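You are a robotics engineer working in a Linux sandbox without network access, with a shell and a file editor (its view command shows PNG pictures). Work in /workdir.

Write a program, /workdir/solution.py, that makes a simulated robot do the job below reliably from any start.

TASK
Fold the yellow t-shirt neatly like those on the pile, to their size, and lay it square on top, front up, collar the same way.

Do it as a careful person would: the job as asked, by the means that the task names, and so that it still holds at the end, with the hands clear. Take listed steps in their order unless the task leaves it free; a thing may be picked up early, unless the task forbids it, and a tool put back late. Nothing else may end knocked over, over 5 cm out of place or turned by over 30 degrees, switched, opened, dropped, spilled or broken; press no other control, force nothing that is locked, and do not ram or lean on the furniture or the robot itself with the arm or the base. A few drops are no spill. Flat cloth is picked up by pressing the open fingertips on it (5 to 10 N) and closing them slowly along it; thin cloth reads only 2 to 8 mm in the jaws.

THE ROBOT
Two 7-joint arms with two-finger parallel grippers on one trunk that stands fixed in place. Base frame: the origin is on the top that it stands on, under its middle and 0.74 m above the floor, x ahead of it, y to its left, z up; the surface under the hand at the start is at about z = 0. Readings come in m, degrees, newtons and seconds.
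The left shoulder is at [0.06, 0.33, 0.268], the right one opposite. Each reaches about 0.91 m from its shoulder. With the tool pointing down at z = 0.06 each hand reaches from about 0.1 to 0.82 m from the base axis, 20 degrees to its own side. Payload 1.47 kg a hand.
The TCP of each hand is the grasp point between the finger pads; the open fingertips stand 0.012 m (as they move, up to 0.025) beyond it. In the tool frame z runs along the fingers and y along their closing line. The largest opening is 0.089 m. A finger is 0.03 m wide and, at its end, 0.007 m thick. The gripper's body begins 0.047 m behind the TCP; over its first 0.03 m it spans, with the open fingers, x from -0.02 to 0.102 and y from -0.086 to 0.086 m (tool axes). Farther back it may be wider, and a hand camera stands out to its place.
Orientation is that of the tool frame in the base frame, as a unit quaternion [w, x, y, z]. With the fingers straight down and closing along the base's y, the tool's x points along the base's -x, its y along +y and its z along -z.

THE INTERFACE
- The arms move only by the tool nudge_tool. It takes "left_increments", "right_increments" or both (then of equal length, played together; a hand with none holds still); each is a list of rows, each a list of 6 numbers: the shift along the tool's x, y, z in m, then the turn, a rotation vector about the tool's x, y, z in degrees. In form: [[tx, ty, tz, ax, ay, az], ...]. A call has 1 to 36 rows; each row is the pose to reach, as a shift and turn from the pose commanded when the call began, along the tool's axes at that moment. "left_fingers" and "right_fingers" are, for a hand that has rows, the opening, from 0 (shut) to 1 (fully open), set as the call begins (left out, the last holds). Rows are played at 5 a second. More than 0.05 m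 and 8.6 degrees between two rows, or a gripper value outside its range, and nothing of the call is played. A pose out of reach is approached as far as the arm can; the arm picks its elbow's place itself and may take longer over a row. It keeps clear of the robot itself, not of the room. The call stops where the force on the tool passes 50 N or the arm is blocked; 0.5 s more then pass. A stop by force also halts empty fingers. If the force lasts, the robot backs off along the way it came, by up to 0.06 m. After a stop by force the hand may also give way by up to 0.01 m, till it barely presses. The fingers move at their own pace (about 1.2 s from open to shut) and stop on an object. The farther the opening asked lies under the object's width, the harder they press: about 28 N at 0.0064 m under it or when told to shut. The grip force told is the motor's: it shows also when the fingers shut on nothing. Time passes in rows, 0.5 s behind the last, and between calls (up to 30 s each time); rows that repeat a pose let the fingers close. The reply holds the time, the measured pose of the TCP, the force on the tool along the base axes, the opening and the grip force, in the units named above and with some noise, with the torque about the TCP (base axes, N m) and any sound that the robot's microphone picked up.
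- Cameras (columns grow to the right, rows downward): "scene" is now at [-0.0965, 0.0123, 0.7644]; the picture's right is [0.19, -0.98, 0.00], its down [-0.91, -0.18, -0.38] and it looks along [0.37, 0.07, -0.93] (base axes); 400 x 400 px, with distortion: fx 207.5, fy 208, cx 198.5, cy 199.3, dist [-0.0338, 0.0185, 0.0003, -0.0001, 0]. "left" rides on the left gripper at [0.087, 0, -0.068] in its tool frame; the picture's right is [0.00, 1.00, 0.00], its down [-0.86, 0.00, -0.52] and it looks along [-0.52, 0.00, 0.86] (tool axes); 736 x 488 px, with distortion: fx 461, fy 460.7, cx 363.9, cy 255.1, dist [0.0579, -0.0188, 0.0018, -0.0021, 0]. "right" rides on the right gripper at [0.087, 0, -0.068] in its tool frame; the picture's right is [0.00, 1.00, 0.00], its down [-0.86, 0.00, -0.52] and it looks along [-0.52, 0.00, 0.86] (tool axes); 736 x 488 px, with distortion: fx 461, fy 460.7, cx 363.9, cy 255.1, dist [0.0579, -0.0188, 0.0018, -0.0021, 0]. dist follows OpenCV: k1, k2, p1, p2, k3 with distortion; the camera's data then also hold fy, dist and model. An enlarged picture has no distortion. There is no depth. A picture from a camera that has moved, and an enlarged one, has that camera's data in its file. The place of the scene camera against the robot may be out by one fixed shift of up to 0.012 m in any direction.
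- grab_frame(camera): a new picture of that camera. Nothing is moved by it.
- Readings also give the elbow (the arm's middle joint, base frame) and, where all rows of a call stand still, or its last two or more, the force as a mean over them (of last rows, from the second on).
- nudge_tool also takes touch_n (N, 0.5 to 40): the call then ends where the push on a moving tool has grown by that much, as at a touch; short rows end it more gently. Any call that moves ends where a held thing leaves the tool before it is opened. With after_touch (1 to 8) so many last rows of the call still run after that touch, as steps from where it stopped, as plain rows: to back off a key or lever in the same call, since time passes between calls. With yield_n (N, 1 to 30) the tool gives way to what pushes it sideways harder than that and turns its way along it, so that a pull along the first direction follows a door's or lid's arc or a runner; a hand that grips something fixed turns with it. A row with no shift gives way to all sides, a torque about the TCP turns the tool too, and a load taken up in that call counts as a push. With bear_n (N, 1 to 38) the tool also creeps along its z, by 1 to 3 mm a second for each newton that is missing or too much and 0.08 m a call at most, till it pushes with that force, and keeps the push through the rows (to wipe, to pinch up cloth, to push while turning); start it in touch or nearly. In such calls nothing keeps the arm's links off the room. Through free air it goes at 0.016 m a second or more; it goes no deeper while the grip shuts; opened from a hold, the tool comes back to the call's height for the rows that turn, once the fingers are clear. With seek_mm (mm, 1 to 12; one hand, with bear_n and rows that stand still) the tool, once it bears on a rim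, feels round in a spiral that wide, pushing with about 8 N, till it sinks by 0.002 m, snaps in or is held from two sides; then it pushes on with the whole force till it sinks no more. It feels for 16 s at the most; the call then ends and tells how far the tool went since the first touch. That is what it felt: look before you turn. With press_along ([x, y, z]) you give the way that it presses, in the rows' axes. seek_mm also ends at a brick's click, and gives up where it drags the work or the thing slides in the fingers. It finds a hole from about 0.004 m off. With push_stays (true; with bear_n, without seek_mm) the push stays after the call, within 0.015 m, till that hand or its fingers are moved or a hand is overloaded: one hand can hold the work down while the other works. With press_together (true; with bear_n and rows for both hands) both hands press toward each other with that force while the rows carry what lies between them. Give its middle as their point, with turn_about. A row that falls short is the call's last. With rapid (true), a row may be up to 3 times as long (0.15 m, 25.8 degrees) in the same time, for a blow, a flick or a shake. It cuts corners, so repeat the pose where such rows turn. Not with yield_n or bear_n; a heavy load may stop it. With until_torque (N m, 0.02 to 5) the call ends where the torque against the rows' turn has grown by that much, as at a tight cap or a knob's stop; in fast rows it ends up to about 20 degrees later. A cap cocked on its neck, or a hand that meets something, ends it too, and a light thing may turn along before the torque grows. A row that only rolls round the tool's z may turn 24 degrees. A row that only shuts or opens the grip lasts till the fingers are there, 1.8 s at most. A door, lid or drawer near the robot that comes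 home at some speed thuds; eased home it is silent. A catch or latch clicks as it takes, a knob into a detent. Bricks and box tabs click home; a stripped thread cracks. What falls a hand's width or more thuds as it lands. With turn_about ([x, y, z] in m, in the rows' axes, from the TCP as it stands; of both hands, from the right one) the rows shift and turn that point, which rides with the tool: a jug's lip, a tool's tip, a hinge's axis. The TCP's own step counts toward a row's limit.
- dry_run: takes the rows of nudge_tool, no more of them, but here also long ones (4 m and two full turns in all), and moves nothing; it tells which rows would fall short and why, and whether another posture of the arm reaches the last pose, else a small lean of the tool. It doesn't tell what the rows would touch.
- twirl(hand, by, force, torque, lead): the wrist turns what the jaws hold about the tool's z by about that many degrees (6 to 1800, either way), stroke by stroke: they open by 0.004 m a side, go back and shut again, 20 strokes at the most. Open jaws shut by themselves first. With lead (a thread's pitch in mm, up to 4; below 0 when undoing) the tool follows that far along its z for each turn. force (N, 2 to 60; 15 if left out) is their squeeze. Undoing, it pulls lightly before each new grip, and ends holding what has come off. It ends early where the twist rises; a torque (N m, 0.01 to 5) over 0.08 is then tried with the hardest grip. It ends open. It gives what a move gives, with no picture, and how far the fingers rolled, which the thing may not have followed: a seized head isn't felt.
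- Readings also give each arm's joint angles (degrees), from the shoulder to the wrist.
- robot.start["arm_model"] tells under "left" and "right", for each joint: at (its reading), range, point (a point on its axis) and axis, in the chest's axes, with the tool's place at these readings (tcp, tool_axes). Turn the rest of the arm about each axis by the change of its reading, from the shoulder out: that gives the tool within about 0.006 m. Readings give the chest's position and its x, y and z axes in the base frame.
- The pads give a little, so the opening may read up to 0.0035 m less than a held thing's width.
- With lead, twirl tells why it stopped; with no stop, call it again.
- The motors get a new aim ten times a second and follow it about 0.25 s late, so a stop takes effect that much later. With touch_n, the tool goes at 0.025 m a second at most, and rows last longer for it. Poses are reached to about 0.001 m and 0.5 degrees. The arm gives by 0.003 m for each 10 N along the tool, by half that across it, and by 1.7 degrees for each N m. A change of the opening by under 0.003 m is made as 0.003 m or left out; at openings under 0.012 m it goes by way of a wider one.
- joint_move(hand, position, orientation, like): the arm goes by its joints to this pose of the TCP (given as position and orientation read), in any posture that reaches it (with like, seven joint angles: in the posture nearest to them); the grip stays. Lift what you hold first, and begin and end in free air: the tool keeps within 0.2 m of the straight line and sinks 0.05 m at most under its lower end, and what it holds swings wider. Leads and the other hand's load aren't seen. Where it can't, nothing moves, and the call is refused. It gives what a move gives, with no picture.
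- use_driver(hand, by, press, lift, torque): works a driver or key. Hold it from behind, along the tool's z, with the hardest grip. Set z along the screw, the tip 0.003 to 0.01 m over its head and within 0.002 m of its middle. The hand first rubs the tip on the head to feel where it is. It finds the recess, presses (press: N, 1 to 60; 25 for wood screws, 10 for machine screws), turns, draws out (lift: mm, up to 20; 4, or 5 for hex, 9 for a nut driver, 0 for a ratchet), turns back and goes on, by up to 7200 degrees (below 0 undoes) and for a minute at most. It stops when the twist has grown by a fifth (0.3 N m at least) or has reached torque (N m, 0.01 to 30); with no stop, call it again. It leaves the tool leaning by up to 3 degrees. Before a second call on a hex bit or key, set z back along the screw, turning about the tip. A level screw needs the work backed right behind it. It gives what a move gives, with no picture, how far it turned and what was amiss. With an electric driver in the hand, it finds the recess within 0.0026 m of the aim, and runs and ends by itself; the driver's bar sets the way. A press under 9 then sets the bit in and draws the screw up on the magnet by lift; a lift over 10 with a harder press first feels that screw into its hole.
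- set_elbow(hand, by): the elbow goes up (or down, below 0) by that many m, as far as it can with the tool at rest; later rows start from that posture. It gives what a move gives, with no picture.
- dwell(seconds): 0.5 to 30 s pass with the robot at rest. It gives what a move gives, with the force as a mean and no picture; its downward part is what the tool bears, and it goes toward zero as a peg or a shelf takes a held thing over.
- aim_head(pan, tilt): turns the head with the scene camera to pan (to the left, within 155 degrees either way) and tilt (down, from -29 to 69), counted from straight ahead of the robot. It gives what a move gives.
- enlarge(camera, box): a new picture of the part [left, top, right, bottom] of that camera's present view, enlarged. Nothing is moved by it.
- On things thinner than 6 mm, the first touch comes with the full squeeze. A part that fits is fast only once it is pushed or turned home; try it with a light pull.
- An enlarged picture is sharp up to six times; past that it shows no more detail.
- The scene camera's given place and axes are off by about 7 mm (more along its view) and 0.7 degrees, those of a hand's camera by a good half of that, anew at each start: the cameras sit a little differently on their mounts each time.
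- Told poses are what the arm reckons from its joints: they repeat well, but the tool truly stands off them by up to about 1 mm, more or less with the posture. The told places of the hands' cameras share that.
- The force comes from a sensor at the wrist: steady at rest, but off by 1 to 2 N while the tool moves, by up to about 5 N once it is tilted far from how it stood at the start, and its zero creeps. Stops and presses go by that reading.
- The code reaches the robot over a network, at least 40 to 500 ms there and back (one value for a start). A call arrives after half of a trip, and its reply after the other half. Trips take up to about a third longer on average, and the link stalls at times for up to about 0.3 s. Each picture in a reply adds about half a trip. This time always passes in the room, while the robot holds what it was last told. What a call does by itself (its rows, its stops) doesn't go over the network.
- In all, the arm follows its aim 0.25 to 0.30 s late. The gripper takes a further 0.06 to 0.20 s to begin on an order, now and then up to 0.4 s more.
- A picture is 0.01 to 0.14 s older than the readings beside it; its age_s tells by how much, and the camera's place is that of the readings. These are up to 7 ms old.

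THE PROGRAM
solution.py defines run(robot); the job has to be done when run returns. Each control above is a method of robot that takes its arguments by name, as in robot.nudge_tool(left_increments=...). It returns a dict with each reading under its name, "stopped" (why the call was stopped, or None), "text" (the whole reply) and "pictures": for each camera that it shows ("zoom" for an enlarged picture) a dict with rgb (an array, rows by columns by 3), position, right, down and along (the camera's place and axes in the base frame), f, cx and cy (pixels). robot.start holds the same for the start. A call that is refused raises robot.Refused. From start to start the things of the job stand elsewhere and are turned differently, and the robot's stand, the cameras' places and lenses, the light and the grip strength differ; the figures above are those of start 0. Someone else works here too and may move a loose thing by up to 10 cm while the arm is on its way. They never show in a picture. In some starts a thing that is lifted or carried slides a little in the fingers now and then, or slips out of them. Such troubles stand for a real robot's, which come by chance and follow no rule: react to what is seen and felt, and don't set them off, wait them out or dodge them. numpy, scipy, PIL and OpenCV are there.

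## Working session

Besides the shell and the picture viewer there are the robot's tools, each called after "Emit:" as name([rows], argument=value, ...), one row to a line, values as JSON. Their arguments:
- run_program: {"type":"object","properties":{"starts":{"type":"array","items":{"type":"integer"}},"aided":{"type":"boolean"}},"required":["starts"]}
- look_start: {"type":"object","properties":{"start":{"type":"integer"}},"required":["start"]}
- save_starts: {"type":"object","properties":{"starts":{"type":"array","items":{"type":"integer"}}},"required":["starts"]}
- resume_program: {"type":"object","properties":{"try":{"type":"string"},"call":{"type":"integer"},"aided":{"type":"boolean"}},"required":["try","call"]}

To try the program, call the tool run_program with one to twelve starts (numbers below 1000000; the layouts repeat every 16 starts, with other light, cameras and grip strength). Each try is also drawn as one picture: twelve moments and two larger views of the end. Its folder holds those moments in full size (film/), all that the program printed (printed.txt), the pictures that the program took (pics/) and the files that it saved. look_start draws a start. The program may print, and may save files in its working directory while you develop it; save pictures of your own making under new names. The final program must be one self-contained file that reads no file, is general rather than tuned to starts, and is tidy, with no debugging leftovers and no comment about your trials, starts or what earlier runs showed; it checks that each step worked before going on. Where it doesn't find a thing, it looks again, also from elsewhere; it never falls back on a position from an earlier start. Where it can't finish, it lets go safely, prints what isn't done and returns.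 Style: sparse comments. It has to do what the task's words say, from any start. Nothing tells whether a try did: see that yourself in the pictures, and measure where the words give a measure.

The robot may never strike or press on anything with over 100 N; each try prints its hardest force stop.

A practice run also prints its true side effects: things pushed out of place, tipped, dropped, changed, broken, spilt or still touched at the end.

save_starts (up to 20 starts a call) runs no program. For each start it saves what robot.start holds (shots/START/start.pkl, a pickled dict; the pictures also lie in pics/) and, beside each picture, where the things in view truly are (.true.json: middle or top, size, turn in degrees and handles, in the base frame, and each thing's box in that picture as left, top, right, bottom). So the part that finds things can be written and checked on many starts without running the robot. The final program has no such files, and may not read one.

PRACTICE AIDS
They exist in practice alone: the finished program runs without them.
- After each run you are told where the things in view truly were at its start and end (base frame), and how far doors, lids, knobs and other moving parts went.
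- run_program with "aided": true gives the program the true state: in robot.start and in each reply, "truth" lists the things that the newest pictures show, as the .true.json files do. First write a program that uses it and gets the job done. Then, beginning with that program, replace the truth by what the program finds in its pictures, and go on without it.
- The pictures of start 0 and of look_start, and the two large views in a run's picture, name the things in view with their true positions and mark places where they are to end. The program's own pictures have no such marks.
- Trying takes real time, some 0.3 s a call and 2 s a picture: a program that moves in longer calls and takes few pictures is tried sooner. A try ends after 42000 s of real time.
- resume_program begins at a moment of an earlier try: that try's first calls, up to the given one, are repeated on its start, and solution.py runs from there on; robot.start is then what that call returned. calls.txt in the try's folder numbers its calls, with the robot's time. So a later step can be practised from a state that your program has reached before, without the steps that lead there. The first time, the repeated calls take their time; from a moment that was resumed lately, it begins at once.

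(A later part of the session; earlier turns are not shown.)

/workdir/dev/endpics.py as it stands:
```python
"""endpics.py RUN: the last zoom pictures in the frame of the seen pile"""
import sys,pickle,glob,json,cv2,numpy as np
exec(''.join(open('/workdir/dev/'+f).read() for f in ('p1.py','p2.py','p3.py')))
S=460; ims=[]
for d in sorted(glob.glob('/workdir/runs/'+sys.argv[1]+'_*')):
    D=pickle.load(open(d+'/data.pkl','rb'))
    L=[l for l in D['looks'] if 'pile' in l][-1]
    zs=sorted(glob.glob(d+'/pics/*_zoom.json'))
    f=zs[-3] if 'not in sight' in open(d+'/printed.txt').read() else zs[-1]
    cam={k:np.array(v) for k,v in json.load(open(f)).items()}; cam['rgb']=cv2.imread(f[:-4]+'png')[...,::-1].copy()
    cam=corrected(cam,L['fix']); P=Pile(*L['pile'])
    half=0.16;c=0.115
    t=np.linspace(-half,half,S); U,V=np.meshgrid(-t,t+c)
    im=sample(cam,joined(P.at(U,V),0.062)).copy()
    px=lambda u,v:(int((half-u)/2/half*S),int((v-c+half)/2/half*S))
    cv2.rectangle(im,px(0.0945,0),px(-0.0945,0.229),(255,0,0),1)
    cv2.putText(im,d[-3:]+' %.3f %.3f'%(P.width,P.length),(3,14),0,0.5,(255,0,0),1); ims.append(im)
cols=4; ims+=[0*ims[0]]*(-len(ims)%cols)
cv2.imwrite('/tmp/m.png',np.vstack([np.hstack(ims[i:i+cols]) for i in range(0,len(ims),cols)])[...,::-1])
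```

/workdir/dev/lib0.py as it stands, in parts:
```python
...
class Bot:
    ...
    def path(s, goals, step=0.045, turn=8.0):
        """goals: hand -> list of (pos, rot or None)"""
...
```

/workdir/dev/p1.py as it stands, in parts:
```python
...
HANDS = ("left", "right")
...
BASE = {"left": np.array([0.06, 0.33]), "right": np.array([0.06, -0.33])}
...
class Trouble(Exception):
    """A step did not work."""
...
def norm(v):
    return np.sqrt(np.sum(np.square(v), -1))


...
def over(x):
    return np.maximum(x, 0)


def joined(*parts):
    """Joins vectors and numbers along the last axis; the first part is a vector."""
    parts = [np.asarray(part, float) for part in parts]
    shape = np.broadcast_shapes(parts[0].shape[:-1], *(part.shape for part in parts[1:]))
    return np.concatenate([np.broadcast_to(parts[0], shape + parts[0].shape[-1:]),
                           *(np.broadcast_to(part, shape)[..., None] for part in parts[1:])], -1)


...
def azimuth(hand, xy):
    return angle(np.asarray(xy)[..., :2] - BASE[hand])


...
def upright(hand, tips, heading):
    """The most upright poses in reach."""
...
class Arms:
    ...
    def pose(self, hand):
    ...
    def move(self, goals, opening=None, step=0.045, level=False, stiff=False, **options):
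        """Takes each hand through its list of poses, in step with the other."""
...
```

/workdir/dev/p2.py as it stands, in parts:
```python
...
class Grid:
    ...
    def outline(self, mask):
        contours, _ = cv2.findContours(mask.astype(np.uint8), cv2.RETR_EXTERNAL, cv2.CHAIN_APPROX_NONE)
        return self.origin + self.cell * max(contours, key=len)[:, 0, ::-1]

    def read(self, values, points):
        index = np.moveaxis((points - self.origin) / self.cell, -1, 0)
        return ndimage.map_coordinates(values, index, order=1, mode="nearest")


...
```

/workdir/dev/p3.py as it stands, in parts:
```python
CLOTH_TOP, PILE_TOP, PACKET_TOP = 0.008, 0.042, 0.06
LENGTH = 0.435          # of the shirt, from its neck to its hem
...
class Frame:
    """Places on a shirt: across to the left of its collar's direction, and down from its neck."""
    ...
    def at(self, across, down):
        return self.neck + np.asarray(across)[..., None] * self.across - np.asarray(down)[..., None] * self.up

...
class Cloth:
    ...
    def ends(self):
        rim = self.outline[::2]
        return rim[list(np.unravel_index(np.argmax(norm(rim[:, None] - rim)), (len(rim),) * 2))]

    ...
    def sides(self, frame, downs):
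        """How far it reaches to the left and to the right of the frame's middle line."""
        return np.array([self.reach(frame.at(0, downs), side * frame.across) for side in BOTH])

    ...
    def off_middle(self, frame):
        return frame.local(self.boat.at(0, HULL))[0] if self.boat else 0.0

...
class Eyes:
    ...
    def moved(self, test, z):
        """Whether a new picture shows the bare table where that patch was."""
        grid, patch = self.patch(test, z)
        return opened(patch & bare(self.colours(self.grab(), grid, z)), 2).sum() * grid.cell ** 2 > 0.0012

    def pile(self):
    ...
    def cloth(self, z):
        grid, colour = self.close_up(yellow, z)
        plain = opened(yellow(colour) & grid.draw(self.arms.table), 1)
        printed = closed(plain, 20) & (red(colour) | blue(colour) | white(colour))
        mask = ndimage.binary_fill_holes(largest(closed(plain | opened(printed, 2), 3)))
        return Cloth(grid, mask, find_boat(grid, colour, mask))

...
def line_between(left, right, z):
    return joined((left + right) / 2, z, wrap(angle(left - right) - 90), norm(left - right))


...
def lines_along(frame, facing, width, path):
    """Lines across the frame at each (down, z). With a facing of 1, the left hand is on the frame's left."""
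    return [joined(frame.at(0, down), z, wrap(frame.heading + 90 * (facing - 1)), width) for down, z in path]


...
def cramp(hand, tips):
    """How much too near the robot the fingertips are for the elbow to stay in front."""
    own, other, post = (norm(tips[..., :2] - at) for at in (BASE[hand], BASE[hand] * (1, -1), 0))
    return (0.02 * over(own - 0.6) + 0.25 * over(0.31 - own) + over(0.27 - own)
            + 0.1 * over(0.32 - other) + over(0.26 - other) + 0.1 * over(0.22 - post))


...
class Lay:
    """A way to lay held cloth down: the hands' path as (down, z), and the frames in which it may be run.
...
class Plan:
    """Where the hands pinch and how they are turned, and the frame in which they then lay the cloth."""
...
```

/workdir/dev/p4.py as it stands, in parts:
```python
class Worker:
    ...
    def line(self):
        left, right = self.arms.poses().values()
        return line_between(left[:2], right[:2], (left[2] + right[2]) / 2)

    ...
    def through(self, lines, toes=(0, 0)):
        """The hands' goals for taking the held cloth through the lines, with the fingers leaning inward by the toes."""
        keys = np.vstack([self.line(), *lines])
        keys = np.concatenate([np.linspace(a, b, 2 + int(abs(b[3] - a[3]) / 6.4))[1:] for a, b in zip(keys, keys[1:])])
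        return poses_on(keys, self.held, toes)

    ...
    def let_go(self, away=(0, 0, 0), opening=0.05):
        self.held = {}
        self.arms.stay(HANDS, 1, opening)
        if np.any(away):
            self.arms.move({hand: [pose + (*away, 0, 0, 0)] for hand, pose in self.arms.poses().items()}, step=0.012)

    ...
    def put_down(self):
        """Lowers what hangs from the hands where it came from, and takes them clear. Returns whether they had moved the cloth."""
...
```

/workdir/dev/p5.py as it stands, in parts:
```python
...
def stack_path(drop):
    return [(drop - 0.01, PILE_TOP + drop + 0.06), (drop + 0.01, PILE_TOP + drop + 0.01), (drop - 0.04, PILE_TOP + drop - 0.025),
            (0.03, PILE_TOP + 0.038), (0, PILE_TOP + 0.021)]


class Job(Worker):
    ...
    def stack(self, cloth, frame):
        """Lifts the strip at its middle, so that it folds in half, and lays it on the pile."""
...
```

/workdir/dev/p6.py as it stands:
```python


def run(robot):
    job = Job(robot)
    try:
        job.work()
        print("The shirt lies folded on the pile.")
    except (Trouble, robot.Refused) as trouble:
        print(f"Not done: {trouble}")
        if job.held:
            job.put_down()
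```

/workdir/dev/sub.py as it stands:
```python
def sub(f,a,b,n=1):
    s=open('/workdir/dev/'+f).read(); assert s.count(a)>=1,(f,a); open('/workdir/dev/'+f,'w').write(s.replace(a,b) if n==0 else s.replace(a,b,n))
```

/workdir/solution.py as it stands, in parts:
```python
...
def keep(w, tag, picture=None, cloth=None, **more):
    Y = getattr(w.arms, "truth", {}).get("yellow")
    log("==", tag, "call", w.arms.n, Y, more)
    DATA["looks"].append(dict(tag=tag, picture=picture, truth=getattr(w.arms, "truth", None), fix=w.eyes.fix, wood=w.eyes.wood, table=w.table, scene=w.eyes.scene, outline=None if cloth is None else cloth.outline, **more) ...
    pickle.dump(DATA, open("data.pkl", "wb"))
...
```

```bash
cd /workdir/dev; cat plans.py; cd ..; for s in 152 153 158 145; do echo == $s; grep "PLAN\|STEP\|FLAWS\|FAULTS" runs/020_start$s/log.txt | cut -c1-200; done
```

```text
import pickle,numpy as np
exec(''.join(open('/workdir/dev/'+f).read() for f in ('p1.py','p2.py','p3.py')))
L=pickle.load(open('/workdir/dev/layouts.pkl','rb')); ims=[]
for n in range(16):
    im=np.full((330,450,3),255,np.uint8); px=lambda p:np.stack([225-np.asarray(p)[...,1]*300,280-np.asarray(p)[...,0]*300],-1).astype(np.int32)
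    l=L[n]; cv2.polylines(im,[px(l['table'])],True,(0,0,0),1)
    P=Pile(l['pile']+0.1145*unit(l['p']),l['p'],.189,.229); cv2.fillPoly(im,[px(P.corners)],(200,120,60)); cv2.circle(im,tuple(px(P.neck)),4,(0,0,0),-1)
    for b in BASE.values(): cv2.circle(im,tuple(px(b)),20,(100,100,100),-1)
    for name,neck,h in pickle.load(open(f'/tmp/frames{n}.pkl','rb')):
        F=Frame(neck,h); sh,c={'spread':(np.array([(.21,.19),(.15,.435),(-.15,.435),(-.21,.19)]),(0,160,0)),'tuck':(STRIP,(0,0,255)),'stack':(None,0),'by_hem':(SHIRT,(0,170,220))}.get(name,(SHIRT,(200,0,200)))
        if sh is not None: cv2.polylines(im,[px(F.at(*sh.T))],True,c,2)
    cv2.putText(im,str(n),(5,20),0,0.7,(0,0,0),2); ims.append(im)
cv2.imwrite('/tmp/m.png',np.vstack([np.hstack(ims[i:i+4]) for i in range(0,16,4)]))
== 152
STEP spread
PLAN cost 0.010 [ 0.319 -0.196  0.    35.161  0.218] {'left': -89, 'right': -90} [ 0.3  -0.32] -180.0 -1.0 crowd 0.000 cpu 1.1
FLAWS flat [5.607 1.04  5.967 0.408] strip [2.71  2.39  0.85  3.419]
STEP by_hem
PLAN cost 0.395 [ 0.486 -0.33   0.    -1.114  0.233] {'left': 0, 'right': 0} [ 0.42 -0.44] -70.0 1.0 crowd 0.007 cpu 2.0
FLAWS flat [0.214 0.04  0.1   0.018] strip [8.199 1.473 0.401 0.025]
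STEP by_shoulders
PLAN cost 0.562 [  0.303  -0.097   0.    -71.682   0.2  ] {'left': 90, 'right': 90} [ 0.16 -0.16] 170.0 -1.0 crowd 0.030 cpu 2.7
FLAWS flat [0.679 0.68  0.467 0.173] strip [6.953 2.013 0.03  0.028]
STEP tuck
PLAN cost 0.430 [ 0.32  -0.257  0.    77.633  0.351] {'left': -89, 'right': -89} [ 0.36 -0.26] -180.0 -1.0 crowd 0.005 cpu 3.9
PLAN cost 0.233 [ 0.345 -0.108  0.    77.768  0.368] {'left': -89, 'right': 90} [ 0.48 -0.26] 20.0 1.0 crowd 0.005 cpu 3.5
FLAWS flat [5.607 7.    7.833 3.448] strip [0.268 0.383 0.579 0.309]
STEP stack
PLAN cost 0.145 [  0.428  -0.294   0.    -72.04    0.13 ] {'left': 89, 'right': -90} [0.413 0.075] 328.7469771386742 1.0 crowd 0.000 cpu 0.0
FLAWS packet [0.345 0.059 0.403 0.214 0.058 0.155 0.469 0.144 0.487]
== 153
STEP spread
PLAN cost 0.060 [ 0.224 -0.165  0.    45.408  0.219] {'left': -90, 'right': -90} [ 0.24 -0.34] -180.0 -1.0 crowd 0.000 cpu 0.9
FLAWS flat [5.607 1.12  6.667 0.33 ] strip [2.181 3.296 0.662 3.356]
STEP by_hem
PLAN cost 0.797 [ 0.421 -0.345  0.    -1.519  0.233] {'left': 0, 'right': 0} [ 0.4  -0.42] -80.0 1.0 crowd 0.026 cpu 1.9
FLAWS flat [0.286 0.12  0.067 0.027] strip [7.715 1.272 0.351 0.138]
STEP tuck
PLAN cost 0.661 [ 0.297 -0.256  0.    12.591  0.364] {'left': -89, 'right': 90} [ 0.34 -0.26] -180.0 -1.0 crowd 0.002 cpu 1.3
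PLAN cost 0.612 [ 0.445 -0.225  0.    12.58   0.372] {'left': -90, 'right': 90} [ 0.44 -0.26] 20.0 1.0 crowd 0.000 cpu 1.3
FLAWS flat [5.607 7.    7.833 2.256] strip [0.263 0.514 0.282 0.591]
STEP stack
PLAN cost 0.453 [  0.395  -0.3     0.    -67.589   0.13 ] {'left': 90, 'right': -89} [0.322 0.113] 349.2579936720973 1.0 crowd 0.000 cpu 0.0
FLAWS packet [0.228 0.04  0.097 0.456 0.132 0.417 0.108 0.197 0.146]
== 158
STEP spread
PLAN cost 0.009 [ 0.303 -0.146  0.    41.607  0.205] {'left': -89, 'right': -89} [ 0.3  -0.32] -180.0 -1.0 crowd 0.000 cpu 1.1
STEP by_hem
PLAN cost 0.440 [ 0.436 -0.291  0.     3.448  0.225] {'left': 0, 'right': 0} [ 0.46 -0.44] -70.0 1.0 crowd 0.018 cpu 1.7
   FAULTS [0.022 0.    0.    0.    0.    0.    0.    0.    0.   ] {'l': [0.57, -0.4, 0.02, -70.31, 32.62, -48.37], 'r': [0.35, -0.48, 0.02, -70.65, -0.0, 0.0]}
FLAWS flat [0.286 0.12  0.1   0.016] strip [7.289 1.223 0.208 0.198]
STEP tuck
PLAN cost 0.296 [ 0.334 -0.299  0.    20.647  0.364] {'left': -90, 'right': -89} [ 0.38 -0.24] -180.0 -1.0 crowd 0.004 cpu 1.3
PLAN cost 0.240 [ 0.478 -0.249  0.    20.646  0.362] {'left': -90, 'right': 89} [ 0.48 -0.26] 20.0 1.0 crowd 0.000 cpu 1.4
FLAWS flat [5.607 7.    7.833 2.903] strip [0.275 0.332 0.234 0.128]
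STEP stack
PLAN cost 0.190 [  0.432  -0.291   0.    -71.178   0.13 ] {'left': 90, 'right': -89} [0.355 0.115] 23.379677537541028 1.0 crowd 0.000 cpu 0.0
FLAWS packet [0.01  0.099 0.195 0.013 0.205 0.112 0.351 0.218 0.34 ]
== 145
STEP spread
PLAN cost 0.031 [ 0.296  0.048  0.    61.385  0.217] {'left': -90, 'right': -90} [ 0.24 -0.24] -160.0 -1.0 crowd 0.000 cpu 2.2
FLAWS flat [5.607 1.16  6.2   0.106] strip [2.114 0.982 0.43  3.013]
STEP by_hem
PLAN cost 0.642 [ 0.414 -0.196  0.    17.643  0.234] {'left': 0, 'right': 0} [ 0.46 -0.28] -60.0 1.0 crowd 0.007 cpu 1.9
FLAWS flat [0.214 0.16  0.133 0.021] strip [7.906 1.276 0.431 0.007]
STEP tuck
PLAN cost 0.619 [ 0.312 -0.155  0.    30.818  0.367] {'left': -90, 'right': 90} [ 0.32 -0.12] -160.0 -1.0 crowd 0.005 cpu 1.4
PLAN cost 0.603 [ 0.443 -0.079  0.    30.807  0.364] {'left': -89, 'right': 90} [ 0.4  -0.06] 50.0 1.0 crowd 0.000 cpu 1.5
FLAWS flat [5.607 7.    7.833 2.7  ] strip [0.03  0.204 0.502 0.237]
STEP stack
PLAN cost 0.597 [  0.374  -0.12    0.    -38.72    0.13 ] {'left': 90, 'right': -90} [0.373 0.265] 346.7731377079248 1.0 crowd 0.000 cpu 0.0
   FAULTS [0.    0.    0.    0.    0.    0.013 0.    0.    0.   ] {'l': [0.18, 0.38, 0.26, 78.43, -35.42, -0.62], 'r': [0.15, 0.25, 0.26, -84.57, -40.37, 4.7]}
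FLAWS packet [0.11  0.164 0.244 0.131 0.354 0.032 0.196 0.107 0.033]
```

```bash
cd /workdir; python3 dev/endpics.py 018; cat dev/rect.py | head -40
```

```text
"""rect.py run 'start:tag' ... : top views in the shirt's frame, 5 cm ticks"""
import sys,pickle,cv2,numpy as np
exec(''.join(open('/workdir/dev/'+f).read() for f in ('p1.py','p2.py','p3.py')))
a=sys.argv[1:]; cols=4; S=480; out='/tmp/m.png'
if '-c' in a: i=a.index('-c'); cols=int(a[i+1]); del a[i:i+2]
if '-w' in a: i=a.index('-w'); S=int(a[i+1]); del a[i:i+2]
if '-o' in a: i=a.index('-o'); out=a[i+1]; del a[i:i+2]
ims=[]
for item in a[1:]:
  ns,tags=item.split(':')
  for n in ns.split(','):
    D=pickle.load(open(f'/workdir/runs/{a[0]}_start{n}/data.pkl','rb'))
    for L in D['looks']:
        if not any(L['tag'].startswith(t) for t in tags.split(',')) or L['picture'] is None: continue
        if L['tag'].startswith('end') or L['tag'].startswith('on pile'):
            F=Frame(*L['pile'][:2]); half=0.17; c=0.11; z=0.06
        elif L.get('frame') is None: continue
        else: F=Frame(*L['frame']); half=0.27; c=0.21; z=0.005
        t=np.linspace(-half,half,S); U,V=np.meshgrid(-t,t+c)
        im=sample(L['picture'],joined(F.at(U,V),z)).copy()
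        px=lambda u,v:(int((half-u)/2/half*S),int((v-c+half)/2/half*S))
        for u in np.arange(-0.25,0.26,0.05):
            for v in np.arange(-0.05,0.5,0.05): cv2.circle(im,px(u,v),1,(0,0,255),-1)
        cv2.drawMarker(im,px(0,0),(255,0,0),0,12)
        if z>0.01: cv2.rectangle(im,px(0.0945,-0.005),px(-0.0945,0.224),(255,0,0),1)
        Y=(L['truth'] or {}).get('yellow')
        if Y:
            for p in Y['own_corners']: cv2.circle(im,px(*F.local(np.array(p[:2]))),3,(0,150,0),-1)
        cv2.putText(im,f"{n} {L['tag']}",(3,14),0,0.5,(255,0,0),1); ims.append(im)
ims+=[0*ims[0]]*(-len(ims)%cols)
cv2.imwrite(out,np.vstack([np.hstack(ims[i:i+cols]) for i in range(0,len(ims),cols)])[...,::-1])
```

View /tmp/m.png

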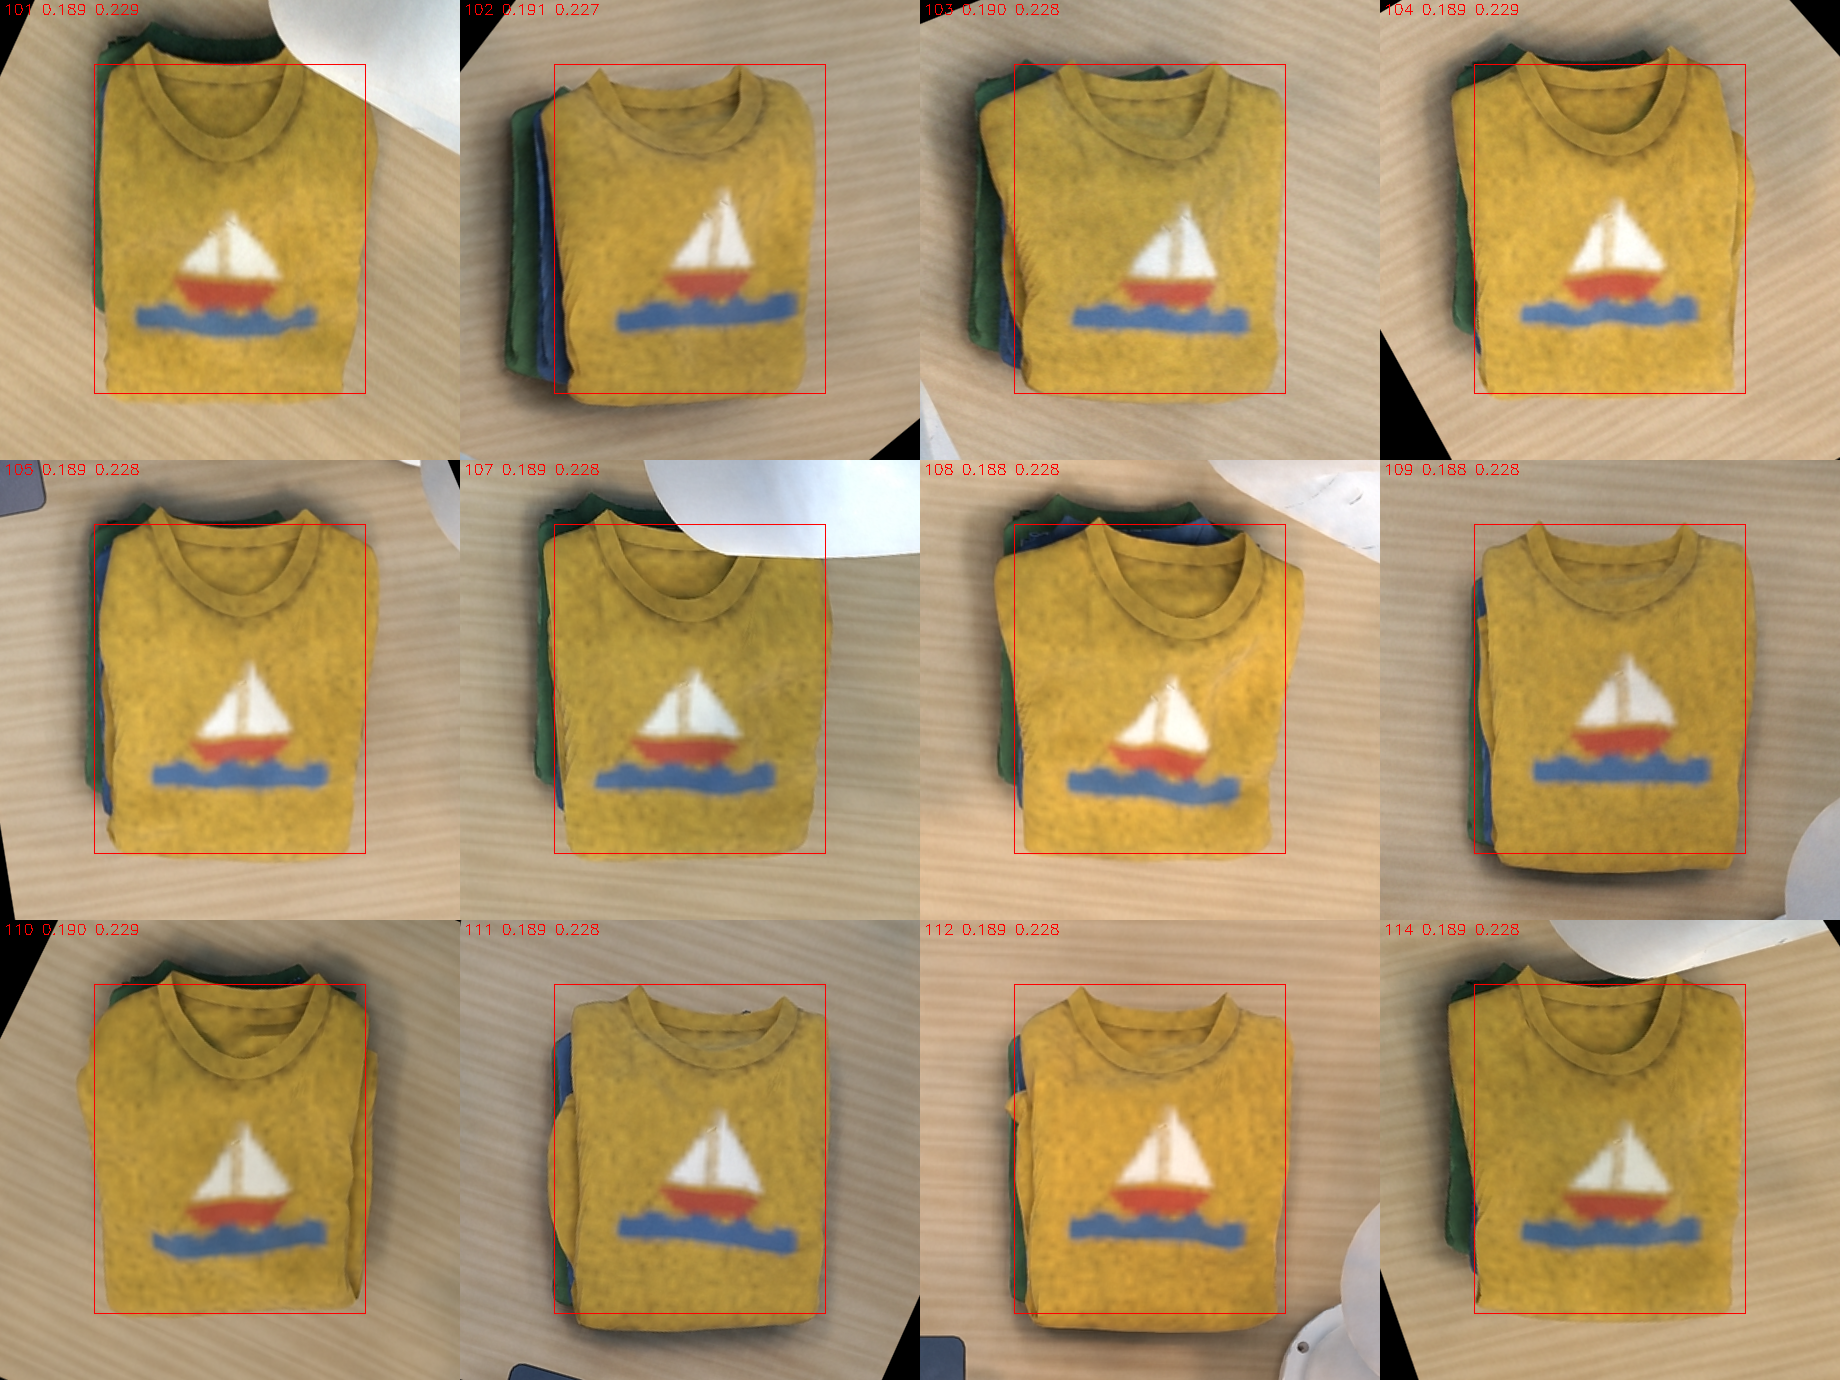

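```bash
cd /workdir/dev; cat p1.py p2.py p3.py p4.py p5.py p6.py > /tmp/final.py; awk 'length>128{print FILENAME":"FNR": "length": "$0}' p?.py | grep -v "^pk"; python3 -m pyflakes /tmp/final.py 2>&1 | head; python3 - <<'EOF'
import re,ast
s=open('/tmp/final.py').read()
names=set()
for n in ast.walk(ast.parse(s)):
    if isinstance(n,(ast.FunctionDef,ast.ClassDef)): names.add(n.name)
    if isinstance(n,ast.Name) and n.id.isupper(): names.add(n.id)
print([n for n in names if len(re.findall(r'\b'+n+r'\b',s))<2])
EOF
```

```text
p1.py:20: 138:                        [0, 0, -0.12, 0.045], [0.048, 0, -0.1, 0.03], [0.082, 0, -0.1, 0.035], [0, 0, -0.19, 0.047], [0, 0, -0.27, 0.055]])
p1.py:120: 134:     """Everything that speaks against these poses of the hands, in metres. The slack is room that they can still make between them."""
p3.py:152: 129:         flaws = [(sides.sum(0).mean() - width) / 0.022, (abs(across).max() - sides.mean()) / 0.025, (down.max() - LENGTH) / 0.03,
p3.py:161: 129:         misses = [*(sides - pile.width / 2), *(widest - pile.width / 2), *(widest - sides), down.min(), down.max() - pile.length]
p3.py:302: 158:             cost = cost + cramp(hand, tips) + 1e-4 * lean + 2e-3 * over(lean - (12 if k == 0 else 30)) + 5e-5 * over(abs(heading - azimuth(hand, tips)) - 130)
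p3.py:360: 136:         return Plan(cost[row, way], start, {hand: offsets[hand][..., way] for hand in HANDS}, self.frames[keep[row]], facing, self.path)
p4.py:100: 135:             hover = np.interp(norm(pose[:2] - BASE[hand]), (0.27, 0.36), (0.22, 0.11))      # a folded arm arrives with its elbow askew
p4.py:159: 136:             self.arms.move({hand: [joined(pose[:2], line[2] + 0.05, *pose[3:]) for pose in (now[hand], goals[hand])] for hand in HANDS})
p4.py:163: 130:         """Lowers what hangs from the hands where it came from, and takes them clear. Returns whether they had moved the cloth."""
p4.py:167: 135:             self.arms.move(self.through([joined(self.refuge[:2], z, self.refuge[3], now[4]) for z in (now[2], self.refuge[2] + 0.06)]))
p5.py:23: 129:     return [(drop - 0.01, PILE_TOP + drop + 0.06), (drop + 0.01, PILE_TOP + drop + 0.01), (drop - 0.04, PILE_TOP + drop - 0.025),
p5.py:42: 134:         return Lay(self.table, stack_path(drop), 0.14, Frame([self.pile.at(0, drop - 0.003)], [self.pile.heading + 180]), np.zeros(1))
p5.py:54: 136:                 start, lay = line_between(*ends[::order], 0.015), lines_along(stack.frames, -order * side, stack.width, stack.path[::2])
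python3.13: No module named pyflakes
['__getitem__']
```

```bash
cd /workdir/dev; mkdir -p old/e15b; cp p?.py old/e15b/; cat > ed16.py <<'EOF'
from sub import sub
sub('p1.py','''                       [0, 0, -0.12, 0.045], [0.048, 0, -0.1, 0.03], [0.082, 0, -0.1, 0.035], [0, 0, -0.19, 0.047], [0, 0, -0.27, 0.055]])''',
'''                       [0, 0, -0.12, 0.045], [0.048, 0, -0.1, 0.03], [0.082, 0, -0.1, 0.035],
                       [0, 0, -0.19, 0.047], [0, 0, -0.27, 0.055]])''')
sub('p1.py','''"""Everything that speaks against these poses of the hands, in metres. The slack is room that they can still make between them."""''',
'''"""What speaks against these poses of the hands, in metres. The slack is room that they can still make between them."""''')
sub('p2.py','''        return self.origin + self.cell * max(contours''','''        if not contours:
            raise Trouble("the picture shows no cloth there")
        return self.origin + self.cell * max(contours''')
sub('p3.py','''        flaws = [(sides.sum(0).mean() - width) / 0.022, (abs(across).max() - sides.mean()) / 0.025, (down.max() - LENGTH) / 0.03,
                 self.off_middle(frame) / 0.022]''','''        flaws = [(sides.sum(0).mean() - width) / 0.022, (abs(across).max() - sides.mean()) / 0.025,
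                 (down.max() - LENGTH) / 0.03, self.off_middle(frame) / 0.022]''')
sub('p3.py','''        misses = [*(sides - pile.width / 2), *(widest - pile.width / 2), *(widest - sides), down.min(), down.max() - pile.length]''',
'''        misses = [*(sides - pile.width / 2), *(widest - pile.width / 2), *(widest - sides),
                  down.min(), down.max() - pile.length]''')
sub('p3.py','''            cost = cost + cramp(hand, tips) + 1e-4 * lean + 2e-3 * over(lean - (12 if k == 0 else 30)) + 5e-5 * over(abs(heading - azimuth(hand, tips)) - 130)
''','''            cost = cost + cramp(hand, tips) + 1e-4 * lean + 2e-3 * over(lean - (12 if k == 0 else 30))
            cost = cost + 5e-5 * over(abs(heading - azimuth(hand, tips)) - 130)
''')
sub('p3.py','''        return Plan(cost[row, way], start, {hand: offsets[hand][..., way] for hand in HANDS}, self.frames[keep[row]], facing, self.path)''',
'''        offsets = {hand: offsets[hand][..., way] for hand in HANDS}
        return Plan(cost[row, way], start, offsets, self.frames[keep[row]], facing, self.path)''')
sub('p4.py','''            hover = np.interp(norm(pose[:2] - BASE[hand]), (0.27, 0.36), (0.22, 0.11))      # a folded arm arrives with its elbow askew
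''','''            # Near its base the hand comes in higher, where the elbow can stay upright.
            hover = np.interp(norm(pose[:2] - BASE[hand]), (0.27, 0.36), (0.22, 0.11))
''')
sub('p4.py','''            self.arms.move({hand: [joined(pose[:2], line[2] + 0.05, *pose[3:]) for pose in (now[hand], goals[hand])] for hand in HANDS})
''','''            self.arms.move({hand: [joined(pose[:2], line[2] + 0.05, *pose[3:]) for pose in (now[hand], goals[hand])]
                            for hand in HANDS})
''')
sub('p4.py','''"""Lowers what hangs from the hands where it came from, and takes them clear. Returns whether they had moved the cloth."""''',
'''"""Lowers what hangs from the hands where it came from, and takes them clear. Returns whether the cloth was moved."""''')
sub('p4.py','''            self.arms.move(self.through([joined(self.refuge[:2], z, self.refuge[3], now[4]) for z in (now[2], self.refuge[2] + 0.06)]))
''','''            heights = now[2], self.refuge[2] + 0.06
            self.arms.move(self.through([joined(self.refuge[:2], z, self.refuge[3], now[4]) for z in heights]))
''')
sub('p5.py','''    return [(drop - 0.01, PILE_TOP + drop + 0.06), (drop + 0.01, PILE_TOP + drop + 0.01), (drop - 0.04, PILE_TOP + drop - 0.025),
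            (0.03, PILE_TOP + 0.038), (0, PILE_TOP + 0.021)]''','''    return [(drop - 0.01, PILE_TOP + drop + 0.06), (drop + 0.01, PILE_TOP + drop + 0.01),
            (drop - 0.04, PILE_TOP + drop - 0.025), (0.03, PILE_TOP + 0.038), (0, PILE_TOP + 0.021)]''')
sub('p5.py','''        return Lay(self.table, stack_path(drop), 0.14, Frame([self.pile.at(0, drop - 0.003)], [self.pile.heading + 180]), np.zeros(1))''',
'''        frames = Frame([self.pile.at(0, drop - 0.003)], [self.pile.heading + 180])
        return Lay(self.table, stack_path(drop), 0.14, frames, np.zeros(1))''')
sub('p5.py','''                start, lay = line_between(*ends[::order], 0.015), lines_along(stack.frames, -order * side, stack.width, stack.path[::2])
''','''                start = line_between(*ends[::order], 0.015)
                lay = lines_along(stack.frames, -order * side, stack.width, stack.path[::2])
''')
sub('p6.py','''            job.put_down()''','''            job.let_go()''')
EOF
python3 ed16.py; cat log.py > e16.py; timeout 500 python3 mock.py e16.py 0 8 2>&1 | cut -c1-260; cat p1.py p2.py p3.py p4.py p5.py p6.py > ../solution.py; cp ../solution.py old/final_e16.py; python3 -c "
import ast;ast.parse(open('/workdir/solution.py').read())"; wc ../solution.py; grep -n "open(\|pickle\|truth" ../solution.py
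```

```text
The shirt lies folded on the pile.
0 sim 133 cpu 28
   STEP spread   PLAN cost 0.205 [ 0.259  0.19   0.    43.752  0.215] {'left': -90, 'right': -90} [ 0.64 -0.18] 0.0 1.0 crowd 0.002 cpu 1.6
   STEP by_hem   PLAN cost 0.407 [ 0.447 -0.18   0.     0.     0.236] {'left': 0, 'right': 0} [0.48 0.36] 90.0 -1.0 crowd 0.010 cpu 2.0
   STEP tuck   PLAN cost 0.334 [0.556 0.188 0.    0.108 0.373] {'left': -90, 'right': 90} [0.48 0.08] 60.0 1.0 crowd 0.005 cpu 2.4
   PLAN cost 0.351 [0.405 0.188 0.    0.108 0.374] {'left': -89, 'right': 90} [0.42 0.  ] -120.0 -1.0 crowd 0.004 cpu 2.6
   STEP stack   PLAN cost 0.315 [  0.44    0.039   0.    -29.955   0.13 ] {'left': 90, 'right': -89} [ 0.129 -0.158] 180.0 -1.0 crowd 0.000 cpu 0.0
   WORST lean 40 right 50
   LEANS |z0.02 o 0 0 b 0 0 y -1 0|z0.31 o -6 -6 b 0 -2 y -1 0|z0.14 o -6 -6 b 0 -21 y -1 0|z0.06 o -7 -6 b 0 -31 y -4 3|z0.06 o -7 -6 b 0 -31 y -4 3
The shirt lies folded on the pile.
8 sim 131 cpu 22
   STEP spread   PLAN cost 0.010 [ 0.303 -0.203  0.    25.786  0.214] {'left': -89, 'right': -89} [ 0.3  -0.28] -170.0 -1.0 crowd 0.000 cpu 1.3
   STEP by_hem   PLAN cost 0.334 [ 0.491 -0.247  0.     9.549  0.236] {'left': 0, 'right': 0} [ 0.42 -0.44] -70.0 1.0 crowd 0.017 cpu 1.7
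   STEP tuck   PLAN cost 0.222 [ 0.29  -0.304  0.    20.178  0.374] {'left': -89, 'right': -90} [ 0.36 -0.3 ] -160.0 -1.0 crowd 0.004 cpu 1.9
   PLAN cost 0.175 [ 0.432 -0.253  0.    20.178  0.374] {'left': -89, 'right': 89} [ 0.48 -0.24] 30.0 1.0 crowd 0.005 cpu 1.9
   STEP stack   PLAN cost 0.135 [  0.439  -0.279   0.    -60.045   0.13 ] {'left': 90, 'right': -90} [0.411 0.072] 328.0 1.0 crowd 0.000 cpu 0.0
   WORST lean 44 left 28
   LEANS |z0.02 o 7 -7 b 1 -1 y -13 12|z0.31 o -8 -11 b 5 -13 y -13 12|z0.31 o -6 -9 b -1 -18 y -13 12|z0.31 o -6 -11 b -2 -5 y -13 21|z0.31 o -4 -11 b -9 -5 y -13 27|z0.06 o -5 -13 b -7 -1 y -13 12|z0.06 o -5 -13 b -7 -1 y -13 12
 1203  6898 58064 ../solution.py
```

Emit:
run_program(starts=[160,161,162,163,164,165,166,168,169,171,174,175], aided=false)

```text
start 160: the program ran to its end; ended at 256 s after 121 calls; force stops 0; side effects: none; picture: runs/021_start160/film.png
truly, at the start (base frame, m): yellow t-shirt middle [0.257, 0.192, 0.031], its own corners (two of the hem, then the upper outer ends) [[0.227, 0.175, 0.008], [0.254, 0.173, 0.001], [0.329, 0.116, 0.001], [0.214, 0.286, 0.002]], the middle of its top edge [0.297, 0.216, 0.002], 21% lying open; folded blue t-shirt middle [0.219, -0.158, 0.031], turned -90.0 degrees; folded green t-shirt middle [0.229, -0.155, 0.01], turned -92.0 degrees
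truly, at the end (base frame, m): yellow t-shirt middle [0.197, -0.159, 0.054], its own corners (two of the hem, then the upper outer ends) [[0.262, -0.141, 0.047], [0.255, -0.199, 0.052], [0.248, -0.129, 0.055], [0.262, -0.215, 0.063]], the middle of its top edge [0.313, -0.154, 0.043], 27% lying open; folded blue t-shirt middle [0.219, -0.158, 0.031], turned -90.0 degrees; folded green t-shirt middle [0.229, -0.155, 0.01], turned -92.0 degrees
The shirt lies folded on the pile.

start 161: the program ran to its end; ended at 237 s after 128 calls; force stops 0; side effects: none; picture: runs/021_start161/film.png
truly, at the start (base frame, m): yellow t-shirt middle [0.288, 0.033, 0.031], its own corners (two of the hem, then the upper outer ends) [[0.314, 0.054, 0.008], [0.288, 0.052, 0.001], [0.205, 0.096, 0.001], [0.346, -0.053, 0.002]], the middle of its top edge [0.252, 0.003, 0.002], 21% lying open; folded blue t-shirt middle [0.286, 0.284, 0.031], turned 76.0 degrees; folded green t-shirt middle [0.276, 0.284, 0.01], turned 73.0 degrees
truly, at the end (base frame, m): yellow t-shirt middle [0.302, 0.281, 0.054], its own corners (two of the hem, then the upper outer ends) [[0.206, 0.252, 0.044], [0.242, 0.35, 0.049], [0.232, 0.257, 0.062], [0.265, 0.299, 0.046]], the middle of its top edge [0.188, 0.31, 0.043], 29% lying open; folded blue t-shirt middle [0.286, 0.284, 0.031], turned 76.0 degrees; folded green t-shirt middle [0.276, 0.284, 0.01], turned 73.0 degrees
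The shirt lies folded on the pile.

start 162: the program ran to its end; ended at 243 s after 131 calls; force stops 0; side effects: none; picture: runs/021_start162/film.png
truly, at the start (base frame, m): yellow t-shirt middle [0.373, 0.003, 0.031], its own corners (two of the hem, then the upper outer ends) [[0.407, 0.001, 0.008], [0.386, 0.017, 0.001], [0.353, 0.105, 0.001], [0.358, -0.1, 0.002]], the middle of its top edge [0.326, 0.004, 0.002], 21% lying open; folded blue t-shirt middle [0.302, 0.289, 0.031], turned 74.0 degrees; folded green t-shirt middle [0.293, 0.288, 0.01], turned 71.0 degrees
truly, at the end (base frame, m): yellow t-shirt middle [0.316, 0.285, 0.054], its own corners (two of the hem, then the upper outer ends) [[0.222, 0.27, 0.046], [0.257, 0.359, 0.045], [0.244, 0.252, 0.06], [0.273, 0.318, 0.048]], the middle of its top edge [0.202, 0.317, 0.043], 28% lying open; folded blue t-shirt middle [0.302, 0.289, 0.031], turned 74.0 degrees; folded green t-shirt middle [0.293, 0.288, 0.01], turned 71.0 degrees
The shirt lies folded on the pile.

start 163: the program ran to its end; ended at 273 s after 128 calls; force stops 0; side effects: none; picture: runs/021_start163/film.png
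truly, at the start (base frame, m): yellow t-shirt middle [0.288, -0.124, 0.031], its own corners (two of the hem, then the upper outer ends) [[0.322, -0.119, 0.008], [0.298, -0.108, 0.001], [0.247, -0.029, 0.001], [0.297, -0.228, 0.002]], the middle of its top edge [0.242, -0.133, 0.002], 22% lying open; folded blue t-shirt middle [0.342, 0.227, 0.031], turned 113.0 degrees; folded green t-shirt middle [0.334, 0.22, 0.01], turned 111.0 degrees
truly, at the end (base frame, m): yellow t-shirt middle [0.356, 0.23, 0.055], its own corners (two of the hem, then the upper outer ends) [[0.303, 0.195, 0.045], [0.27, 0.237, 0.052], [0.301, 0.21, 0.05], [0.271, 0.255, 0.061]], the middle of its top edge [0.258, 0.173, 0.043], 27% lying open; folded blue t-shirt middle [0.342, 0.228, 0.031], turned 113.0 degrees; folded green t-shirt middle [0.334, 0.22, 0.01], turned 111.0 degrees
The shirt lies folded on the pile.

start 164: the program ran to its end; ended at 283 s after 130 calls; force stops 0; side effects: none; picture: runs/021_start164/film.png
truly, at the start (base frame, m): yellow t-shirt middle [0.245, -0.019, 0.031], its own corners (two of the hem, then the upper outer ends) [[0.275, -0.003, 0.008], [0.249, 0.0, 0.001], [0.176, 0.059, 0.001], [0.285, -0.114, 0.002]], the middle of its top edge [0.204, -0.041, 0.002], 21% lying open; folded blue t-shirt middle [0.313, 0.312, 0.031], turned 93.0 degrees; folded green t-shirt middle [0.302, 0.307, 0.01], turned 90.0 degrees
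truly, at the end (base frame, m): yellow t-shirt middle [0.328, 0.31, 0.055], its own corners (two of the hem, then the upper outer ends) [[0.265, 0.274, 0.047], [0.246, 0.378, 0.046], [0.264, 0.28, 0.058], [0.288, 0.322, 0.047]], the middle of its top edge [0.21, 0.294, 0.043], 29% lying open; folded blue t-shirt middle [0.313, 0.313, 0.031], turned 93.0 degrees; folded green t-shirt middle [0.302, 0.307, 0.01], turned 90.0 degrees
The shirt lies folded on the pile.

start 165: the program ran to its end; ended at 245 s after 128 calls; force stops 0; side effects: none; picture: runs/021_start165/film.png
truly, at the start (base frame, m): yellow t-shirt middle [0.357, 0.056, 0.031], its own corners (two of the hem, then the upper outer ends) [[0.39, 0.064, 0.008], [0.366, 0.074, 0.001], [0.31, 0.149, 0.001], [0.373, -0.046, 0.002]], the middle of its top edge [0.312, 0.045, 0.002], 21% lying open; folded blue t-shirt middle [0.325, 0.365, 0.031], turned 119.0 degrees; folded green t-shirt middle [0.319, 0.36, 0.01], turned 117.0 degrees
truly, at the end (base frame, m): yellow t-shirt middle [0.333, 0.377, 0.053], its own corners (two of the hem, then the upper outer ends) [[0.292, 0.316, 0.045], [0.272, 0.371, 0.058], [0.277, 0.308, 0.043], [0.282, 0.375, 0.051]], the middle of its top edge [0.231, 0.305, 0.043], 31% lying open; folded blue t-shirt middle [0.325, 0.365, 0.031], turned 119.0 degrees; folded green t-shirt middle [0.319, 0.36, 0.01], turned 117.0 degrees
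The shirt lies folded on the pile.

start 166: the program ran to its end; ended at 226 s after 104 calls; force stops 0; side effects: none; picture: runs/021_start166/film.png
truly, at the start (base frame, m): yellow t-shirt middle [0.294, -0.147, 0.031], its own corners (two of the hem, then the upper outer ends) [[0.282, -0.179, 0.008], [0.304, -0.163, 0.001], [0.397, -0.156, 0.001], [0.199, -0.104, 0.002]], the middle of its top edge [0.308, -0.102, 0.002], 21% lying open; folded blue t-shirt middle [0.412, -0.389, 0.031], turned -59.0 degrees; folded green t-shirt middle [0.419, -0.382, 0.01], turned -62.0 degrees
truly, at the end (base frame, m): yellow t-shirt middle [0.4, -0.404, 0.055], its own corners (two of the hem, then the upper outer ends) [[0.453, -0.318, 0.046], [0.476, -0.384, 0.053], [0.429, -0.328, 0.058], [0.427, -0.382, 0.057]], the middle of its top edge [0.502, -0.348, 0.043], 27% lying open; folded blue t-shirt middle [0.412, -0.389, 0.031], turned -59.0 degrees; folded green t-shirt middle [0.419, -0.382, 0.01], turned -62.0 degrees
The shirt lies folded on the pile.

start 168: the program ran to its end; ended at 268 s after 123 calls; force stops 0; side effects: none; picture: runs/021_start168/film.png
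truly, at the start (base frame, m): yellow t-shirt middle [0.304, -0.205, 0.031], its own corners (two of the hem, then the upper outer ends) [[0.338, -0.199, 0.008], [0.313, -0.188, 0.001], [0.26, -0.111, 0.001], [0.316, -0.308, 0.002]], the middle of its top edge [0.258, -0.216, 0.002], 21% lying open; folded blue t-shirt middle [0.335, 0.12, 0.031], turned 58.0 degrees; folded green t-shirt middle [0.327, 0.117, 0.01], turned 55.0 degrees
truly, at the end (base frame, m): yellow t-shirt middle [0.347, 0.113, 0.054], its own corners (two of the hem, then the upper outer ends) [[0.258, 0.104, 0.046], [0.327, 0.188, 0.055], [0.261, 0.11, 0.053], [0.336, 0.164, 0.049]], the middle of its top edge [0.246, 0.178, 0.043], 30% lying open; folded blue t-shirt middle [0.336, 0.12, 0.031], turned 58.0 degrees; folded green t-shirt middle [0.327, 0.117, 0.01], turned 55.0 degrees
The shirt lies folded on the pile.

start 169: the program ran to its end; ended at 290 s after 132 calls; force stops 0; side effects: none; picture: runs/021_start169/film.png
truly, at the start (base frame, m): yellow t-shirt middle [0.211, -0.178, 0.031], its own corners (two of the hem, then the upper outer ends) [[0.242, -0.165, 0.008], [0.217, -0.159, 0.001], [0.15, -0.094, 0.001], [0.242, -0.276, 0.002]], the middle of its top edge [0.168, -0.196, 0.002], 22% lying open; folded blue t-shirt middle [0.233, 0.129, 0.031], turned 78.0 degrees; folded green t-shirt middle [0.223, 0.131, 0.01], turned 76.0 degrees
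truly, at the end (base frame, m): yellow t-shirt middle [0.246, 0.125, 0.053], its own corners (two of the hem, then the upper outer ends) [[0.159, 0.063, 0.043], [0.186, 0.189, 0.049], [0.174, 0.108, 0.055], [0.203, 0.175, 0.051]], the middle of its top edge [0.131, 0.153, 0.043], 30% lying open; folded blue t-shirt middle [0.233, 0.129, 0.031], turned 78.0 degrees; folded green t-shirt middle [0.223, 0.131, 0.01], turned 76.0 degrees
The shirt lies folded on the pile.

start 171: the program ran to its end; ended at 276 s after 136 calls; force stops 0; side effects: none; picture: runs/021_start171/film.png
truly, at the start (base frame, m): yellow t-shirt middle [0.306, -0.014, 0.031], its own corners (two of the hem, then the upper outer ends) [[0.339, -0.012, 0.008], [0.316, 0.002, 0.001], [0.272, 0.084, 0.001], [0.306, -0.118, 0.002]], the middle of its top edge [0.259, -0.019, 0.002], 22% lying open; folded blue t-shirt middle [0.301, 0.326, 0.031], turned 92.0 degrees; folded green t-shirt middle [0.291, 0.321, 0.01], turned 90.0 degrees
truly, at the end (base frame, m): yellow t-shirt middle [0.313, 0.329, 0.054], its own corners (two of the hem, then the upper outer ends) [[0.245, 0.278, 0.044], [0.228, 0.381, 0.043], [0.233, 0.295, 0.047], [0.278, 0.353, 0.06]], the middle of its top edge [0.197, 0.32, 0.044], 29% lying open; folded blue t-shirt middle [0.302, 0.326, 0.031], turned 92.0 degrees; folded green t-shirt middle [0.291, 0.321, 0.01], turned 90.0 degrees
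The shirt lies folded on the pile.

start 174: the program ran to its end; ended at 233 s after 122 calls; force stops 0; side effects: none; picture: runs/021_start174/film.png
truly, at the start (base frame, m): yellow t-shirt middle [0.288, -0.154, 0.031], its own corners (two of the hem, then the upper outer ends) [[0.32, -0.143, 0.008], [0.295, -0.136, 0.001], [0.233, -0.065, 0.001], [0.312, -0.254, 0.002]], the middle of its top edge [0.244, -0.169, 0.002], 21% lying open; folded blue t-shirt middle [0.273, 0.079, 0.031], turned 113.0 degrees; folded green t-shirt middle [0.266, 0.071, 0.01], turned 110.0 degrees
truly, at the end (base frame, m): yellow t-shirt middle [0.286, 0.077, 0.054], its own corners (two of the hem, then the upper outer ends) [[0.256, 0.012, 0.044], [0.175, 0.106, 0.043], [0.266, 0.003, 0.062], [0.233, 0.069, 0.055]], the middle of its top edge [0.173, 0.021, 0.044], 30% lying open; folded blue t-shirt middle [0.274, 0.079, 0.031], turned 113.0 degrees; folded green t-shirt middle [0.266, 0.071, 0.01], turned 110.0 degrees
The shirt lies folded on the pile.

start 175: the program ran to its end; ended at 381 s after 160 calls; force stops 0; side effects: none; picture: runs/021_start175/film.png
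truly, at the start (base frame, m): yellow t-shirt middle [0.291, 0.259, 0.031], its own corners (two of the hem, then the upper outer ends) [[0.258, 0.25, 0.008], [0.283, 0.242, 0.001], [0.343, 0.17, 0.001], [0.27, 0.361, 0.002]], the middle of its top edge [0.336, 0.274, 0.002], 22% lying open; folded blue t-shirt middle [0.264, -0.048, 0.031], turned -74.0 degrees; folded green t-shirt middle [0.274, -0.036, 0.01], turned -77.0 degrees
truly, at the end (base frame, m): yellow t-shirt middle [0.248, -0.057, 0.055], its own corners (two of the hem, then the upper outer ends) [[0.31, 0.022, 0.044], [0.322, -0.061, 0.049], [0.318, -0.013, 0.057], [0.3, -0.06, 0.061]], the middle of its top edge [0.358, -0.012, 0.043], 29% lying open; folded blue t-shirt middle [0.264, -0.048, 0.031], turned -74.0 degrees; folded green t-shirt middle [0.274, -0.036, 0.01], turned -77.0 degrees
spread did not work: the cloth is not in the fingers
The shirt lies folded on the pile.
```

```bash
cd /workdir; cmp solution.py dev/old/final_e16.py && cmp solution.py runs/021_start160/solution.py && echo same; ls runs/021_start160 runs/021_start160/film; ls runs/021_start160/pics | tail -8; cat runs/021_start160/pics/$(ls runs/021_start160/pics | grep zoom.json | tail -1); cat runs/021_start175/printed.txt
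```

```text
same
runs/021_start160:
calls.txt
film
film.png
pics
printed.txt
solution.py

runs/021_start160/film:
00_0s.png
01_19s.png
02_26s.png
03_46s.png
04_72s.png
05_104s.png
06_116s.png
07_141s.png
08_176s.png
09_200s.png
10_229s.png
11_256s.png
116_scene.json
116_scene.png
124_scene.json
124_scene.png
148_scene.json
148_scene.png
149_zoom.json
149_zoom.png
{"position": [-0.0832, -0.0001, 0.7741], "right": [-0.0007, -1.0, 0.0], "down": [-0.8657, 0.0006, -0.5006], "along": [0.5006, -0.0003, -0.8657], "f": 1064.6, "cx": -38.9, "cy": 23.5, "age_s": 0.093}spread did not work: the cloth is not in the fingers
The shirt lies folded on the pile.
```

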